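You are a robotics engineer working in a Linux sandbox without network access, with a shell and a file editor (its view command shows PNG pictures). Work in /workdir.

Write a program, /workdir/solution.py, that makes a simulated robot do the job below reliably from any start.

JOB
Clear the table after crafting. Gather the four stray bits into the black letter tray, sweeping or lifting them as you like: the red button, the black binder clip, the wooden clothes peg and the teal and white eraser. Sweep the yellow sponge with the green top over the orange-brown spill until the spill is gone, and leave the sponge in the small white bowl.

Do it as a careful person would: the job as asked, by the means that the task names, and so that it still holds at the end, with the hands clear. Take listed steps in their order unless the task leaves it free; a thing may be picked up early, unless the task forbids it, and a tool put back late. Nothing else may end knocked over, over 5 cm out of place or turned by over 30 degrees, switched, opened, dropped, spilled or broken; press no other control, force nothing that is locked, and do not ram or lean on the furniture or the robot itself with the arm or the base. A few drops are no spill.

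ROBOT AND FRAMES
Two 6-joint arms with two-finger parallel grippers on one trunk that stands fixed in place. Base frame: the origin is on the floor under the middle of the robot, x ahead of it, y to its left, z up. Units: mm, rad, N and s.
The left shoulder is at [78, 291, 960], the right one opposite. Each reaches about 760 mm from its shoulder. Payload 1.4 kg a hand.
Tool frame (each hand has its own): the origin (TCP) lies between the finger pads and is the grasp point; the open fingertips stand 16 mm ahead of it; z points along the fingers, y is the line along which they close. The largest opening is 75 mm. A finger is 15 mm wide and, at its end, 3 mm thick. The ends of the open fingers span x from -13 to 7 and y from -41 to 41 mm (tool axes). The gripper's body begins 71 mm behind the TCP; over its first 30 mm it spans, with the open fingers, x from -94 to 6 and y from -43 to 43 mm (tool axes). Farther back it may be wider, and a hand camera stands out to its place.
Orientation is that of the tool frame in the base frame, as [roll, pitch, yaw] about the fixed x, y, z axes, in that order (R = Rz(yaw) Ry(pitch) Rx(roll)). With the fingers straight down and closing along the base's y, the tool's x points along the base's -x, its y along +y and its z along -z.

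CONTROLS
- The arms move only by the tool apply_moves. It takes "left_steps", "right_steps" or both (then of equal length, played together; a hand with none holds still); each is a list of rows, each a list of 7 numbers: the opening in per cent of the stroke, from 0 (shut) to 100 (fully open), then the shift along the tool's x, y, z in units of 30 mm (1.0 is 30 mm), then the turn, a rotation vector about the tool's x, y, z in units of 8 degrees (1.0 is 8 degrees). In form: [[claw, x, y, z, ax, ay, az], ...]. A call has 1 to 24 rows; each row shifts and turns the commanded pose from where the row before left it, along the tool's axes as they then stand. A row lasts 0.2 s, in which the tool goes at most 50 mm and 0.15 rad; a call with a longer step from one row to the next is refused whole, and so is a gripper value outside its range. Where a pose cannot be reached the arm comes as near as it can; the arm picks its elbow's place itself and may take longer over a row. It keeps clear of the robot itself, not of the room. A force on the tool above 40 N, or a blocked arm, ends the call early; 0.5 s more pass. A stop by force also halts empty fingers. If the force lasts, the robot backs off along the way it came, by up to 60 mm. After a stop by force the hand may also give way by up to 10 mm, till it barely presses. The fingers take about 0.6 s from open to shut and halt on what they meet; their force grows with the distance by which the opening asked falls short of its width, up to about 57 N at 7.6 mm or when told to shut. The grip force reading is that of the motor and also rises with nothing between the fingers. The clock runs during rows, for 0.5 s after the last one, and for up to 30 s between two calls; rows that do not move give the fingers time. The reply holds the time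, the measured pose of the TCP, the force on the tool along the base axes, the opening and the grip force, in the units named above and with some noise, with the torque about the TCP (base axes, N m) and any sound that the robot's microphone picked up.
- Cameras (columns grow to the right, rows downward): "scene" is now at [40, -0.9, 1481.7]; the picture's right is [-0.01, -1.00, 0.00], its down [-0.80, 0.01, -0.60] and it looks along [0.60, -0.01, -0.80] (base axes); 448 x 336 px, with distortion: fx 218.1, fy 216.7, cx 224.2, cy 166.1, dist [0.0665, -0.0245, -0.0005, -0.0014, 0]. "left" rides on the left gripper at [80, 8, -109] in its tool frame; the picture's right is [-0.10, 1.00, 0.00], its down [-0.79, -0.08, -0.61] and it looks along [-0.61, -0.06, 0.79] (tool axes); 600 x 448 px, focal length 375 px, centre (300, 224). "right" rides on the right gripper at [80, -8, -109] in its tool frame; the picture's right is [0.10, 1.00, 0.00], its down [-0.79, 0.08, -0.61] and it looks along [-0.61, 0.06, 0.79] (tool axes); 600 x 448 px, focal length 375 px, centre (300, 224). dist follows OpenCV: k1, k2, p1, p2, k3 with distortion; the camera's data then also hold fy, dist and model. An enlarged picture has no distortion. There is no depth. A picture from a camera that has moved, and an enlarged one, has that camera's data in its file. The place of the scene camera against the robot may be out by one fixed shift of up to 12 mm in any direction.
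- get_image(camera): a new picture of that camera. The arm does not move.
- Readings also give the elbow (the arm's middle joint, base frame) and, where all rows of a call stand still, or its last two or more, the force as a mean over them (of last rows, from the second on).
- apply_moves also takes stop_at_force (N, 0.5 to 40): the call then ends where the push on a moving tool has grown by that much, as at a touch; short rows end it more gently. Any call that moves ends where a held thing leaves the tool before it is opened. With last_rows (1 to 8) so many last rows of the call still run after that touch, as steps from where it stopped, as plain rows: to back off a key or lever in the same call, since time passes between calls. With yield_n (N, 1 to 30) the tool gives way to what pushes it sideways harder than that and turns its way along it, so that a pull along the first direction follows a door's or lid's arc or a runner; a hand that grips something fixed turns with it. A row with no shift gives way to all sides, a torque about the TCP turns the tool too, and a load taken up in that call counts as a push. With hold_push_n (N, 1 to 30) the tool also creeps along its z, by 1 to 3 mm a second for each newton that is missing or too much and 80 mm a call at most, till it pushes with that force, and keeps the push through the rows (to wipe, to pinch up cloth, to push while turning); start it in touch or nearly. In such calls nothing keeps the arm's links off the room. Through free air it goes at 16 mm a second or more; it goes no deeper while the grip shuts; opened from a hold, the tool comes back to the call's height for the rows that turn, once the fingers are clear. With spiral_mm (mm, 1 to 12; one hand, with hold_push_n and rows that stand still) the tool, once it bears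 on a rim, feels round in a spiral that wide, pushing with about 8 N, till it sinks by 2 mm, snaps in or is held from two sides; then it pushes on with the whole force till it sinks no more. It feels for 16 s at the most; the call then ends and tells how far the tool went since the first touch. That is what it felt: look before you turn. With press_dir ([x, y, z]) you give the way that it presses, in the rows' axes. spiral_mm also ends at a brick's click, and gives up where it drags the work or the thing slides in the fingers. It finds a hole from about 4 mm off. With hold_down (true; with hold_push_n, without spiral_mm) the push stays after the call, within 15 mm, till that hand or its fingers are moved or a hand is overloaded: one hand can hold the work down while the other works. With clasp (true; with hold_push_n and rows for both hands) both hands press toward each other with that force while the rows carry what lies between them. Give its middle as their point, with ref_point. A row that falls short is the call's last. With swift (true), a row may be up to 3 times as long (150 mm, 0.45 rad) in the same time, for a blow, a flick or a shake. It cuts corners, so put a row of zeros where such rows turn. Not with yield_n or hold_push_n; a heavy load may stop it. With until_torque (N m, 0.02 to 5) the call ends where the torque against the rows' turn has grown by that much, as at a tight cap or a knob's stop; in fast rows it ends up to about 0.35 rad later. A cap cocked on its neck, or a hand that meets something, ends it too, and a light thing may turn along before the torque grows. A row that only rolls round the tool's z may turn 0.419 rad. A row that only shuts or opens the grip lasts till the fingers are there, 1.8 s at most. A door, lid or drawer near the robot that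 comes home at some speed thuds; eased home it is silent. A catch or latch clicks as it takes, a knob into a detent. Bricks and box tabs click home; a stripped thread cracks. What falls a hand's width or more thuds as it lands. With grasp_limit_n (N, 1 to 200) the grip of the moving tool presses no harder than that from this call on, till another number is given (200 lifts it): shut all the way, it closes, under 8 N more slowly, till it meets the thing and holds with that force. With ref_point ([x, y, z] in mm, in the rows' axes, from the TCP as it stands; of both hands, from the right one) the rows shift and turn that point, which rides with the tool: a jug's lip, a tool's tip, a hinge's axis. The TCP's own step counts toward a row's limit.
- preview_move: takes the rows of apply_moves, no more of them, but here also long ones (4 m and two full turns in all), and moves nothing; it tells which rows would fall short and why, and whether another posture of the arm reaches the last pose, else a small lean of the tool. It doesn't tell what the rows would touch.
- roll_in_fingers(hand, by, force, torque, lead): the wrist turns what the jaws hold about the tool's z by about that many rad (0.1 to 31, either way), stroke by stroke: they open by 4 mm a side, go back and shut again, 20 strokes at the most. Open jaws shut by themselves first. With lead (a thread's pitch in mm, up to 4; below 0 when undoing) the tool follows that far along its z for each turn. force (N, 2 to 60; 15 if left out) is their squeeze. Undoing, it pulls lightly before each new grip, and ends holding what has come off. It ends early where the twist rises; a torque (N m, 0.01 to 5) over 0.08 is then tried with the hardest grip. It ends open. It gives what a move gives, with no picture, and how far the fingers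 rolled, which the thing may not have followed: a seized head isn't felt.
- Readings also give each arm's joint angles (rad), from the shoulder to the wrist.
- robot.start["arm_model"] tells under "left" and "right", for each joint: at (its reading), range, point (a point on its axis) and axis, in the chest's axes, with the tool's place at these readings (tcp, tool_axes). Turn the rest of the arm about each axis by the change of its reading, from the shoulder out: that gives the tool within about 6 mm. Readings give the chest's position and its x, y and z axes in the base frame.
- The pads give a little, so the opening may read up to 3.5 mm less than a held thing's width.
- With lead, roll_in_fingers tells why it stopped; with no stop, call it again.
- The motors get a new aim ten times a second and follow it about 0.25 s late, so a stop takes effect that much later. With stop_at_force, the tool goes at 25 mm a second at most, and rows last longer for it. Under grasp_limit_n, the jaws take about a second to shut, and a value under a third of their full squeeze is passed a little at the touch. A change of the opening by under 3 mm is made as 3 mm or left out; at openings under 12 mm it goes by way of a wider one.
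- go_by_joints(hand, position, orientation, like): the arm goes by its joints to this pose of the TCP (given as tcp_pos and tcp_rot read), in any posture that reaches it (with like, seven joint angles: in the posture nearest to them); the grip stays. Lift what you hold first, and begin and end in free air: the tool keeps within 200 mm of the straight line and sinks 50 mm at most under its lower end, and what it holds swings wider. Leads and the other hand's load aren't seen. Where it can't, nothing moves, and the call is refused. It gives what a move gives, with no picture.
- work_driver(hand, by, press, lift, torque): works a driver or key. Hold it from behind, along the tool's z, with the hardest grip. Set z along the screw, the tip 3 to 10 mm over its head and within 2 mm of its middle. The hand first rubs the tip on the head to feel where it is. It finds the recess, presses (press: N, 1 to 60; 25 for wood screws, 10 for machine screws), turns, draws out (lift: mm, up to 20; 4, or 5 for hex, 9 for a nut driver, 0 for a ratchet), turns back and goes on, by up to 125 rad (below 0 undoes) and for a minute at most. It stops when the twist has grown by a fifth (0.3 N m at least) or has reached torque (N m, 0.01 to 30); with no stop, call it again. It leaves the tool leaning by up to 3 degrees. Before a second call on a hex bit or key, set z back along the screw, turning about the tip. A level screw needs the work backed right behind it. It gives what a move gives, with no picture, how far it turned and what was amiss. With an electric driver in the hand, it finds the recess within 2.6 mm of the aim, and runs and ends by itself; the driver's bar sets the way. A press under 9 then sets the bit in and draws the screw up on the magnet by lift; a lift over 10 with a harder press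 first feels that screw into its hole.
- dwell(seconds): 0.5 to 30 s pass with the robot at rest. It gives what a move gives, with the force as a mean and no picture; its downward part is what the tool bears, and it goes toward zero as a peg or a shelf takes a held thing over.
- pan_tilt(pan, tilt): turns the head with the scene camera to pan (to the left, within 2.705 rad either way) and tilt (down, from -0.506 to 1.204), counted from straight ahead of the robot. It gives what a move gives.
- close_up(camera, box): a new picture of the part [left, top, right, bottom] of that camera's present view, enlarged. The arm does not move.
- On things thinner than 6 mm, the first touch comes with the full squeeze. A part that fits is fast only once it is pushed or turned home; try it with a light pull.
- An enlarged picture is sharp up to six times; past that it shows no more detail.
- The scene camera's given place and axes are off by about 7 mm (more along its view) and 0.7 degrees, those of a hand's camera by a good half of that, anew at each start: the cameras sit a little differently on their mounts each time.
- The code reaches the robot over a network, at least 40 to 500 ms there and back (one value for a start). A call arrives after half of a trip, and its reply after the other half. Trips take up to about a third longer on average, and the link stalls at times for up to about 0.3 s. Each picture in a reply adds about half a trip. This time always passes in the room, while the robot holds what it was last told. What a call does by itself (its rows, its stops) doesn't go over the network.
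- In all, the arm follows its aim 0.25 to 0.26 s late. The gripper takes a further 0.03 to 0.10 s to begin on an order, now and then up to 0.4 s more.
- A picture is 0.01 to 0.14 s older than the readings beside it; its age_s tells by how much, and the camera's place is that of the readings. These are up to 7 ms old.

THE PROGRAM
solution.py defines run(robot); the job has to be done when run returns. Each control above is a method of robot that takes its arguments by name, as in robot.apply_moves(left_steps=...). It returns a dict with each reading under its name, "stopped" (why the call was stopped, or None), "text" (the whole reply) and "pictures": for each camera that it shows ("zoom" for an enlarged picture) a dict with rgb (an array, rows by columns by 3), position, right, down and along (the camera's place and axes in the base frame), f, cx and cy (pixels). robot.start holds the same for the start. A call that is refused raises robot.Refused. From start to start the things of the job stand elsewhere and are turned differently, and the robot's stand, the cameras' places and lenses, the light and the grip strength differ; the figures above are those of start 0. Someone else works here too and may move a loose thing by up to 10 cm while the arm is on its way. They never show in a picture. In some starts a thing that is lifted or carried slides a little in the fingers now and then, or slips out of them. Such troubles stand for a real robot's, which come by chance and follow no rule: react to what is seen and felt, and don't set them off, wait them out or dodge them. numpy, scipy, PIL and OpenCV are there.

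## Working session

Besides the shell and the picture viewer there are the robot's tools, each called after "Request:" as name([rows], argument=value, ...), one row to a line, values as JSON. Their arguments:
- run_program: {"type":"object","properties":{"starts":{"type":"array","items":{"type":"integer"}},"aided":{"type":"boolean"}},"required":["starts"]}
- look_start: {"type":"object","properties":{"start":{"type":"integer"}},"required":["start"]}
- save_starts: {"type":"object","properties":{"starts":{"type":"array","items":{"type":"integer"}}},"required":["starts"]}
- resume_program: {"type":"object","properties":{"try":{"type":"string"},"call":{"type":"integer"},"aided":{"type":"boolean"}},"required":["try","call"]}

Start 0 reads:
clock: 0.0
left_tcp_pos: [299.0, 147.5, 1017.0]
left_tcp_rot: [-3.131, 0.001, 3.14]
left_contact_force: [0.3, 0.5, -0.4]
left_torque: [-0.02, 0.02, 0.0]
left_finger_gap: 74.9
left_grip_force: 0.1
left_joint angles: [0.49, 0.192, 0.0, 1.466, 1.477, 1.564, 0.489]
left_elbow: [122.0, 266.9, 1219.0]
right_tcp_pos: [257.5, -93.5, 1016.4]
right_tcp_rot: [-3.141, 0.007, -3.14]
right_contact_force: [0.0, -0.8, -0.3]
right_torque: [-0.01, -0.02, 0.02]
right_finger_gap: 74.9
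right_grip_force: 0.0
right_joint angles: [0.71, 0.18, 0.0, 1.484, 1.473, 1.576, 0.709]
right_elbow: [110.8, -256.0, 1220.0]
chest position: [0.2, 0.0, 960.1]
chest axes: [[1.0, -0.0002, 0.0], [0.0002, 1.0, 0.0], [0.0, 0.0, 1.0]]
head pan, tilt: [-0.01, 0.93]
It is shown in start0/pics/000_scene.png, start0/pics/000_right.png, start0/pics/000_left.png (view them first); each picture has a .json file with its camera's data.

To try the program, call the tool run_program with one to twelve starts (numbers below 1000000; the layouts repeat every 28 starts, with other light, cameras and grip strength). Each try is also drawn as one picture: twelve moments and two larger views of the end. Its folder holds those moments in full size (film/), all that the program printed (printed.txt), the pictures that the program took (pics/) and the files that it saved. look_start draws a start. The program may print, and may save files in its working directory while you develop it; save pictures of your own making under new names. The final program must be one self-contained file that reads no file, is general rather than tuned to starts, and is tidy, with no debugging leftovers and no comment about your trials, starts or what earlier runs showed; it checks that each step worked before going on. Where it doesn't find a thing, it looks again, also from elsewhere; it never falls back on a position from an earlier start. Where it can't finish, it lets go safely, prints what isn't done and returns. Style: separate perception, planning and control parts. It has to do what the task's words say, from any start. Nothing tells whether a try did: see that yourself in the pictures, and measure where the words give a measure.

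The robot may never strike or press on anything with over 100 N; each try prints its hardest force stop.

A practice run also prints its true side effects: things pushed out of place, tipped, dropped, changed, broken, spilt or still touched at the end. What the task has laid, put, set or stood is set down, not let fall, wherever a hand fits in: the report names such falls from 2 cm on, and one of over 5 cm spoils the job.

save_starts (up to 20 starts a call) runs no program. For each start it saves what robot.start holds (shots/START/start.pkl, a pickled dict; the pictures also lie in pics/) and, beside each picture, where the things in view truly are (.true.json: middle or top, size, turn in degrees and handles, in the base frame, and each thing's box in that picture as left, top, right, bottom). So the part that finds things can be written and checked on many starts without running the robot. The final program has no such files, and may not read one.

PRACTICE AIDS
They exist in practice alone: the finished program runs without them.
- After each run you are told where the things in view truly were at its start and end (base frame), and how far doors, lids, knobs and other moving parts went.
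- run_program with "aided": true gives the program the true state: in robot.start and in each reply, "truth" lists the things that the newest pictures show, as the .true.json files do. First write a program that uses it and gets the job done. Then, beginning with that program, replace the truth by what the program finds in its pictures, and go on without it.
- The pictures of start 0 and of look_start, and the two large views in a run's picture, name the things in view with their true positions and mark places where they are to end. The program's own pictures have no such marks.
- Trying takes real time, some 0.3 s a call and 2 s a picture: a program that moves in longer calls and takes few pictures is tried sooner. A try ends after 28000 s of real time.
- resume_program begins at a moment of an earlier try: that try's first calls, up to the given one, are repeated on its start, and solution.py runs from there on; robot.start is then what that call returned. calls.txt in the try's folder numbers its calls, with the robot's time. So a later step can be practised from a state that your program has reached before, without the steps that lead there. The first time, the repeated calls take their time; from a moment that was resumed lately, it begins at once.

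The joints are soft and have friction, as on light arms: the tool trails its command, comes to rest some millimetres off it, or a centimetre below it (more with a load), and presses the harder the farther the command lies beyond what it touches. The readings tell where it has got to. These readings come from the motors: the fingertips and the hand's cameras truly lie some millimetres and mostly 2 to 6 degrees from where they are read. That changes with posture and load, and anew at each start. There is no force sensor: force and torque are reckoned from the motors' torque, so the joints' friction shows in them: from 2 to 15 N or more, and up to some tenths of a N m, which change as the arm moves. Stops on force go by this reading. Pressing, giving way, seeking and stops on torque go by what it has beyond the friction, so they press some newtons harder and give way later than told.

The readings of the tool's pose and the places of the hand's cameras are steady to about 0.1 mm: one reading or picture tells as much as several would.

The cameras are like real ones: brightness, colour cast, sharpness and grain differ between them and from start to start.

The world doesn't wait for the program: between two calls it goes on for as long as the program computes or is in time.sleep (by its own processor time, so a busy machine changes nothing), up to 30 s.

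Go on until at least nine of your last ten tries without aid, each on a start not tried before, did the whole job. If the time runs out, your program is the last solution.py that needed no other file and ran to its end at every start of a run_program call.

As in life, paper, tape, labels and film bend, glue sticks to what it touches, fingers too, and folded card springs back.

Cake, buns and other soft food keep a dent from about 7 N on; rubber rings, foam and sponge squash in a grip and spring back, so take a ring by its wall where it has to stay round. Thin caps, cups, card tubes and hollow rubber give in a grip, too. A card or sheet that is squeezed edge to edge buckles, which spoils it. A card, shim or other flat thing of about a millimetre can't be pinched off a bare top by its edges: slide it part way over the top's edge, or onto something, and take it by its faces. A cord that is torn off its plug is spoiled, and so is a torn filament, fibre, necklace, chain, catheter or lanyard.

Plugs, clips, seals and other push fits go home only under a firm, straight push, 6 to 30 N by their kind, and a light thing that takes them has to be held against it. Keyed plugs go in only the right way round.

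```bash
cd /workdir; ls -laR . | head -50; cat start0/pics/*.json; nproc; free -g; python3 -V; python3 -c "import cv2, scipy, numpy; print(cv2.__version__, scipy.__version__, numpy.__version__)"; pip list 2>/dev/null
```

```text
.:
total 16
drwxr-xr-x  4 agent agent 4096 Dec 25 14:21 .
drwxr-xr-x 22 root  root  4096 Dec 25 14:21 ..
drwxr-xr-x  2 agent agent 4096 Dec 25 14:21 pics
drwxr-xr-x  3 agent agent 4096 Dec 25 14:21 start0

./pics:
total 8
drwxr-xr-x 2 agent agent 4096 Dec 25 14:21 .
drwxr-xr-x 4 agent agent 4096 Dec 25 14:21 ..

./start0:
total 12
drwxr-xr-x 3 agent agent 4096 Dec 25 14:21 .
drwxr-xr-x 4 agent agent 4096 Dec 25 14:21 ..
drwxr-xr-x 2 agent agent 4096 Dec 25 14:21 pics

./start0/pics:
total 1024
drwxr-xr-x 2 agent agent   4096 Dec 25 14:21 .
drwxr-xr-x 3 agent agent   4096 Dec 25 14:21 ..
-rw-r--r-- 1 agent agent    198 Jan  1  1970 000_left.json
-rw-r--r-- 1 agent agent 398286 Jan  1  1970 000_left.png
-rw-r--r-- 1 agent agent    195 Jan  1  1970 000_right.json
-rw-r--r-- 1 agent agent 406100 Jan  1  1970 000_right.png
-rw-r--r-- 1 agent agent    275 Jan  1  1970 000_scene.json
-rw-r--r-- 1 agent agent 214250 Jan  1  1970 000_scene.png
{"position": [219.0, 157.1, 1126.6], "right": [0.0985, 0.9951, -0.0099], "down": [0.7849, -0.0716, 0.6154], "along": [0.6117, -0.0684, -0.7881], "f": 374.7, "cx": 300.0, "cy": 224.0, "age_s": 0.097}{"position": [176.5, -100.6, 1123.5], "right": [-0.1008, 0.9949, -0.0018], "down": [0.7813, 0.0803, 0.619], "along": [0.616, 0.061, -0.7854], "f": 374.7, "cx": 300.0, "cy": 224.0, "age_s": 0.121}{"position": [40.0, -0.9, 1481.7], "right": [-0.0115, -0.9999, 0.0], "down": [-0.8013, 0.0092, -0.5982], "along": [0.5982, -0.0069, -0.8013], "f": 218.1, "cx": 224.2, "cy": 166.1, "fy": 216.7, "dist": [0.0665, -0.0245, -0.0005, -0.0014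, 0], "model": "radial", "age_s": 0.099}2
               total        used        free      shared  buff/cache   available
Mem:               3           0           3           0           0           3
Swap:              0           0           0
Python 3.13.15
4.12.0 1.16.1 2.3.5
```

View /workdir/start0/pics/000_scene.png

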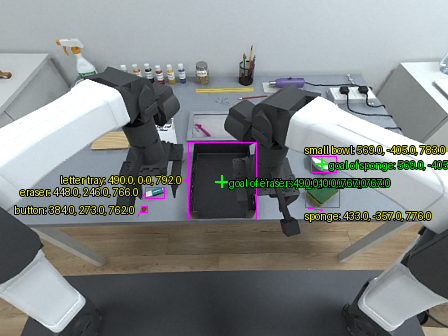

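View /workdir/start0/pics/000_right.png

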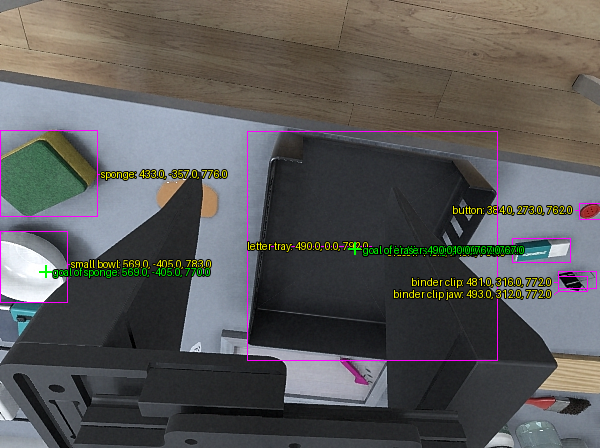

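View /workdir/start0/pics/000_left.png

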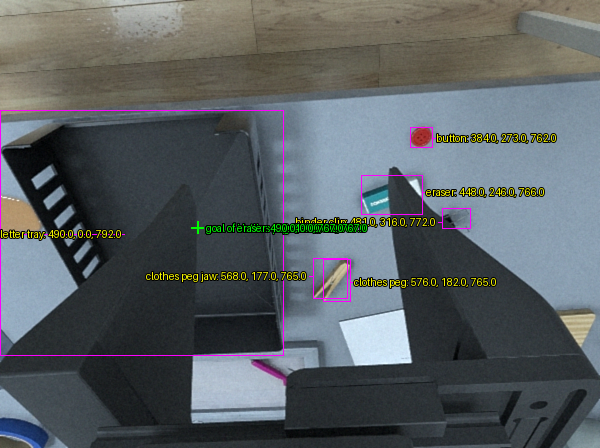

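Request:
save_starts(starts=[0,1,2,3,4,5,6,7,8,9,10,11,12,13,14,15,16,17,18,19])

```text
shots/0: start.pkl, pics/000_scene.true.json, pics/000_right.true.json, pics/000_left.true.json
shots/1: start.pkl, pics/000_scene.true.json, pics/000_right.true.json, pics/000_left.true.json
shots/2: start.pkl, pics/000_scene.true.json, pics/000_right.true.json, pics/000_left.true.json
shots/3: start.pkl, pics/000_scene.true.json, pics/000_right.true.json, pics/000_left.true.json
shots/4: start.pkl, pics/000_scene.true.json, pics/000_right.true.json, pics/000_left.true.json
shots/5: start.pkl, pics/000_scene.true.json, pics/000_right.true.json, pics/000_left.true.json
shots/6: start.pkl, pics/000_scene.true.json, pics/000_right.true.json, pics/000_left.true.json
shots/7: start.pkl, pics/000_scene.true.json, pics/000_right.true.json, pics/000_left.true.json
shots/8: start.pkl, pics/000_scene.true.json, pics/000_right.true.json, pics/000_left.true.json
shots/9: start.pkl, pics/000_scene.true.json, pics/000_right.true.json, pics/000_left.true.json
shots/10: start.pkl, pics/000_scene.true.json, pics/000_right.true.json, pics/000_left.true.json
shots/11: start.pkl, pics/000_scene.true.json, pics/000_right.true.json, pics/000_left.true.json
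shots/12: start.pkl, pics/000_scene.true.json, pics/000_right.true.json, pics/000_left.true.json
shots/13: start.pkl, pics/000_scene.true.json, pics/000_right.true.json, pics/000_left.true.json
shots/14: start.pkl, pics/000_scene.true.json, pics/000_right.true.json, pics/000_left.true.json
shots/15: start.pkl, pics/000_scene.true.json, pics/000_right.true.json, pics/000_left.true.json
shots/16: start.pkl, pics/000_scene.true.json, pics/000_right.true.json, pics/000_left.true.json
shots/17: start.pkl, pics/000_scene.true.json, pics/000_right.true.json, pics/000_left.true.json
shots/18: start.pkl, pics/000_scene.true.json, pics/000_right.true.json, pics/000_left.true.json
shots/19: start.pkl, pics/000_scene.true.json, pics/000_right.true.json, pics/000_left.true.json
```

Request:
look_start(start=1)

```text
clock: 0.0
left_tcp_pos: [277.2, 444.0, 1013.8]
left_tcp_rot: [3.126, 0.0, -3.138]
left_contact_force: [0.1, -0.2, -1.2]
left_torque: [-0.02, -0.02, 0.0]
left_finger_gap: 75.0
left_grip_force: 0.1
left_joint angles: [-0.496, 0.099, 0.0, 1.585, 1.449, 1.585, -0.494]
left_elbow: [101.0, 322.0, 1223.1]
right_tcp_pos: [278.6, -179.5, 1017.0]
right_tcp_rot: [3.14, -0.011, -3.135]
right_contact_force: [-0.7, 0.2, 0.4]
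right_torque: [0.01, 0.02, 0.01]
right_finger_gap: 75.0
right_grip_force: 0.1
right_joint angles: [0.428, 0.08, 0.0, 1.597, 1.473, 1.564, 0.421]
right_elbow: [97.1, -282.9, 1223.0]
chest position: [-0.0, -0.0, 960.0]
chest axes: [[1.0, -0.0002, 0.0], [0.0002, 1.0, 0.0], [0.0, 0.0, 1.0]]
head pan, tilt: [-0.038, 1.157]
pictures: runs/002_start1/pics/000_scene.png, runs/002_start1/pics/000_right.png, runs/002_start1/pics/000_left.png
```

Request:
save_starts(starts=[20,21,22,23,24,25,26,27,28,29,30,31,32,33,34,35,36,37,38,39])

```text
shots/20: start.pkl, pics/000_scene.true.json, pics/000_right.true.json, pics/000_left.true.json
shots/21: start.pkl, pics/000_scene.true.json, pics/000_right.true.json, pics/000_left.true.json
shots/22: start.pkl, pics/000_scene.true.json, pics/000_right.true.json, pics/000_left.true.json
shots/23: start.pkl, pics/000_scene.true.json, pics/000_right.true.json, pics/000_left.true.json
shots/24: start.pkl, pics/000_scene.true.json, pics/000_right.true.json, pics/000_left.true.json
shots/25: start.pkl, pics/000_scene.true.json, pics/000_right.true.json, pics/000_left.true.json
shots/26: start.pkl, pics/000_scene.true.json, pics/000_right.true.json, pics/000_left.true.json
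shots/27: start.pkl, pics/000_scene.true.json, pics/000_right.true.json, pics/000_left.true.json
shots/28: start.pkl, pics/000_scene.true.json, pics/000_right.true.json, pics/000_left.true.json
shots/29: start.pkl, pics/000_scene.true.json, pics/000_right.true.json, pics/000_left.true.json
shots/30: start.pkl, pics/000_scene.true.json, pics/000_right.true.json, pics/000_left.true.json
shots/31: start.pkl, pics/000_scene.true.json, pics/000_right.true.json, pics/000_left.true.json
shots/32: start.pkl, pics/000_scene.true.json, pics/000_right.true.json, pics/000_left.true.json
shots/33: start.pkl, pics/000_scene.true.json, pics/000_right.true.json, pics/000_left.true.json
shots/34: start.pkl, pics/000_scene.true.json, pics/000_right.true.json, pics/000_left.true.json
shots/35: start.pkl, pics/000_scene.true.json, pics/000_right.true.json, pics/000_left.true.json
shots/36: start.pkl, pics/000_scene.true.json, pics/000_right.true.json, pics/000_left.true.json
shots/37: start.pkl, pics/000_scene.true.json, pics/000_right.true.json, pics/000_left.true.json
shots/38: start.pkl, pics/000_scene.true.json, pics/000_right.true.json, pics/000_left.true.json
shots/39: start.pkl, pics/000_scene.true.json, pics/000_right.true.json, pics/000_left.true.json
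```

```bash
cd /workdir; ls shots/0 shots/0/pics; cat shots/0/pics/000_scene.true.json; echo; cat shots/0/pics/000_left.true.json; python3 -c "
import pickle
d=pickle.load(open('shots/0/start.pkl','rb'))
for k,v in d.items():
    if k=='pictures':
        for c,p in v.items():
            print(c,{a:(b if a!='rgb' else b.shape) for a,b in p.items()})
    else: print(k,repr(v))
"
```

```text
shots/0:
pics
start.pkl

shots/0/pics:
000_left.json
000_left.png
000_left.true.json
000_right.json
000_right.png
000_right.true.json
000_scene.json
000_scene.png
000_scene.true.json
{"time_s": 0.0, "things": [{"name": "button", "centre": [384.0, 273.0, 762.0], "size": [22.0, 21.0, 4.0], "yaw": -130.0, "tilt": 0, "foot_top_z": [760.0, 764.0], "box": [141, 206, 147, 212]}, {"name": "letter tray", "centre": [490.0, 0.0, 792.0], "size": [220.0, 300.0, 65.0], "yaw": -90.0, "tilt": 0, "foot_top_z": [760.0, 825.0], "box": [188, 142, 256, 219]}, {"name": "binder clip", "centre": [481.0, 316.0, 772.0], "size": [35.0, 13.0, 25.0], "yaw": -79.0, "tilt": 0, "foot_top_z": [760.0, 785.0]}, {"name": "clothes peg", "centre": [576.0, 182.0, 765.0], "size": [72.0, 8.0, 10.0], "yaw": 148.0, "tilt": 0, "foot_top_z": [760.0, 770.0]}, {"name": "eraser", "centre": [448.0, 246.0, 766.0], "size": [62.0, 22.0, 12.0], "yaw": 110.0, "tilt": 0, "foot_top_z": [760.0, 772.0], "box": [145, 187, 164, 198]}, {"name": "sponge", "centre": [433.0, -357.0, 776.0], "corners": [[483.0, -378.0, 763.0], [433.0, -303.0, 763.0], [383.0, -337.0, 763.0], [433.0, -411.0, 777.0]], "top_z": 792.0, "box": [305, 179, 339, 207]}, {"name": "small bowl", "centre": [569.0, -405.0, 783.0], "size": [110.0, 107.0, 46.0], "yaw": 102.0, "tilt": 0, "foot_top_z": [760.0, 806.0], "box": [311, 156, 336, 172]}, {"name": "binder clip jaw", "centre":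 [493.0, 312.0, 772.0], "moves": "turns", "axis": [0.0, 0.0, 1.0], "pivot": [488.0, 316.0, 772.0], "now": -0.0, "shut_open": [0.0, 40.0]}, {"name": "clothes peg jaw", "centre": [568.0, 177.0, 765.0], "moves": "turns", "axis": [0.0, 0.0, 1.0], "pivot": [576.0, 177.0, 765.0], "now": -0.0, "shut_open": [0.0, 22.0]}]}
{"time_s": 0.0, "things": [{"name": "button", "centre": [384.0, 273.0, 762.0], "size": [22.0, 21.0, 4.0], "yaw": -130.0, "tilt": 0, "foot_top_z": [760.0, 764.0], "box": [410, 127, 432, 147]}, {"name": "letter tray", "centre": [490.0, 0.0, 792.0], "size": [220.0, 300.0, 65.0], "yaw": -90.0, "tilt": 0, "foot_top_z": [760.0, 825.0], "box": [0, 110, 283, 355]}, {"name": "binder clip", "centre": [481.0, 316.0, 772.0], "size": [35.0, 13.0, 25.0], "yaw": -79.0, "tilt": 0, "foot_top_z": [760.0, 785.0], "box": [442, 208, 470, 228]}, {"name": "clothes peg", "centre": [576.0, 182.0, 765.0], "size": [72.0, 8.0, 10.0], "yaw": 148.0, "tilt": 0, "foot_top_z": [760.0, 770.0], "box": [323, 259, 350, 301]}, {"name": "eraser", "centre": [448.0, 246.0, 766.0], "size": [62.0, 22.0, 12.0], "yaw": 110.0, "tilt": 0, "foot_top_z": [760.0, 772.0], "box": [361, 175, 422, 214]}, {"name": "sponge", "centre": [433.0, -357.0, 776.0], "corners": [[483.0, -378.0, 763.0], [433.0, -303.0, 763.0], [383.0, -337.0, 763.0], [433.0, -411.0, 777.0]], "top_z": 792.0}, {"name": "small bowl", "centre": [569.0, -405.0, 783.0], "size": [110.0, 107.0, 46.0], "yaw": 102.0, "tilt": 0, "foot_top_z": [760.0, 806.0]}, {"name": "binder clip jaw", "centre": [493.0, 312.0, 772.0], "moves": "turns", "axis": [0.0, 0.0, 1.0], "pivot": [488.0, 316.0, 772.0], "now": -0.0, "shut_open": [0.0, 40.0]}, {"name": "clothes peg jaw", "centre": [568.0, 177.0, 765.0], "moves": "turns", "axis": [0.0, 0.0, 1.0], "pivot": [576.0, 177.0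, 765.0], "now": -0.0, "shut_open": [0.0, 22.0], "box": [313, 258, 347, 298]}]}stopped None
text 'clock: 0.0\nleft_tcp_pos: [299.0, 147.5, 1017.0]\nleft_tcp_rot: [-3.131, 0.001, 3.14]\nleft_contact_force: [0.3, 0.5, -0.4]\nleft_torque: [-0.02, 0.02, 0.0]\nleft_finger_gap: 74.9\nleft_grip_force: 0.1\nleft_joint angles: [0.49, 0.192, 0.0, 1.466, 1.477, 1.564, 0.489]\nleft_elbow: [122.0, 266.9, 1219.0]\nright_tcp_pos: [257.5, -93.5, 1016.4]\nright_tcp_rot: [-3.141, 0.007, -3.14]\nright_contact_force: [0.0, -0.8, -0.3]\nright_torque: [-0.01, -0.02, 0.02]\nright_finger_gap: 74.9\nright_grip_force: 0.0\nright_joint angles: [0.71, 0.18, 0.0, 1.484, 1.473, 1.576, 0.709]\nright_elbow: [110.8, -256.0, 1220.0]\nchest position: [0.2, 0.0, 960.1]\nchest axes: [[1.0, -0.0002, 0.0], [0.0002, 1.0, 0.0], [0.0, 0.0, 1.0]]\nhead pan, tilt: [-0.01, 0.93]'
clock 0.0
left_tcp_pos [299.0, 147.5, 1017.0]
left_tcp_rot [-3.131, 0.001, 3.14]
left_contact_force [0.3, 0.5, -0.4]
left_torque [-0.02, 0.02, 0.0]
left_finger_gap 74.9
left_grip_force 0.1
left_joint angles [0.49, 0.192, 0.0, 1.466, 1.477, 1.564, 0.489]
left_elbow [122.0, 266.9, 1219.0]
right_tcp_pos [257.5, -93.5, 1016.4]
right_tcp_rot [-3.141, 0.007, -3.14]
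right_contact_force [0.0, -0.8, -0.3]
right_torque [-0.01, -0.02, 0.02]
right_finger_gap 74.9
right_grip_force 0.0
right_joint angles [0.71, 0.18, 0.0, 1.484, 1.473, 1.576, 0.709]
right_elbow [110.8, -256.0, 1220.0]
chest position [0.2, 0.0, 960.1]
chest axes [[1.0, -0.0002, 0.0], [0.0002, 1.0, 0.0], [0.0, 0.0, 1.0]]
head pan, tilt [-0.01, 0.93]
scene {'position': array([ 4.0000e+01, -9.0000e-01,  1.4817e+03]), 'right': array([-0.0115, -0.9999,  0.    ]), 'down': array([-0.8013,  0.0092, -0.5982]), 'along': array([ 0.5982, -0.0069, -0.8013]), 'f': 218.1, 'cx': 224.2, 'cy': 166.1, 'fy': 216.7, 'dist': array([ 0.0665, -0.0245, -0.0005, -0.0014,  0.    ]), 'model': 'radial', 'age_s': 0.099, 'rgb': (336, 448, 3)}
right {'position': array([ 176.5, -100.6, 1123.5]), 'right': array([-0.1008,  0.9949, -0.0018]), 'down': array([0.7813, 0.0803, 0.619 ]), 'along': array([ 0.616 ,  0.061 , -0.7854]), 'f': 374.7, 'cx': 300.0, 'cy': 224.0, 'age_s': 0.121, 'rgb': (448, 600, 3)}
left {'position': array([ 219. ,  157.1, 1126.6]), 'right': array([ 0.0985,  0.9951, -0.0099]), 'down': array([ 0.7849, -0.0716,  0.6154]), 'along': array([ 0.6117, -0.0684, -0.7881]), 'f': 374.7, 'cx': 300.0, 'cy': 224.0, 'age_s': 0.097, 'rgb': (448, 600, 3)}
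arm_model {'left': {'at': [0.49009, 0.19286, 0.0, 1.46555, 1.47655, 1.56347, 0.48817], 'range': [[-2.58309, 3.01942], [-1.53589, 2.05949], [0.0, 0.0], [0.03491, 3.05433], [-1.53589, 1.53589], [0.03491, 3.10669], [-2.05949, 2.05949]], 'point': [[60.0, 300.0, -40.9], [77.6, 290.6, 0.0], [77.6, 290.6, 0.0], [122.3, 266.7, 259.1], [342.2, 149.4, 297.4], [377.5, 130.6, 223.7], [342.8, 148.8, 188.1]], 'axis': [[0.0, 0.0, -1.0], [0.4708, 0.8823, 0.0], [0.0, 0.0, 0.0], [0.4708, 0.8823, 0.0], [0.4708, 0.8823, 0.0], [0.8822, -0.4707, 0.0066], [-0.0023, 0.0096, 1.0]], 'slides': [False, False, False, False, False, False, False], 'tcp': [299.1, 147.7, 57.0], 'tool_axes': [[-1.0, 0.0019, -0.0023], [0.002, 1.0, -0.0096], [0.0023, -0.0096, -1.0]]}, 'right': {'at': [0.7107, 0.17942, 0.0, 1.48405, 1.47253, 1.57603, 0.70808], 'range': [[-2.58309, 3.01942], [-1.53589, 2.05949], [0.0, 0.0], [0.03491, 3.05433], [-1.53589, 1.53589], [0.03491, 3.10669], [-2.05949, 2.05949]], 'point': [[60.0, -300.0, -40.9], [75.1, -286.9, 0.0], [75.1, -286.9, 0.0], [110.8, -256.2, 259.8], [299.9, -93.4, 296.8], [330.2, -67.4, 223.1], [300.5, -93.2, 187.5]], 'axis': [[0.0, 0.0, 1.0], [-0.6524, 0.7579, 0.0], [0.0, 0.0, 0.0], [-0.6524, 0.7579, 0.0], [-0.6524, 0.7579, 0.0], [-0.7579, -0.6524, -0.0056], [0.0077, -0.0003, -1.0]], 'slides': [False, False, False, False, False, False, False], 'tcp': [257.6, -93.3, 56.2], 'tool_axes': [[-1.0, -0.0026, -0.0077], [-0.0026, 1.0, -0.0003], [0.0077, -0.0003, -1.0]]}}
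```

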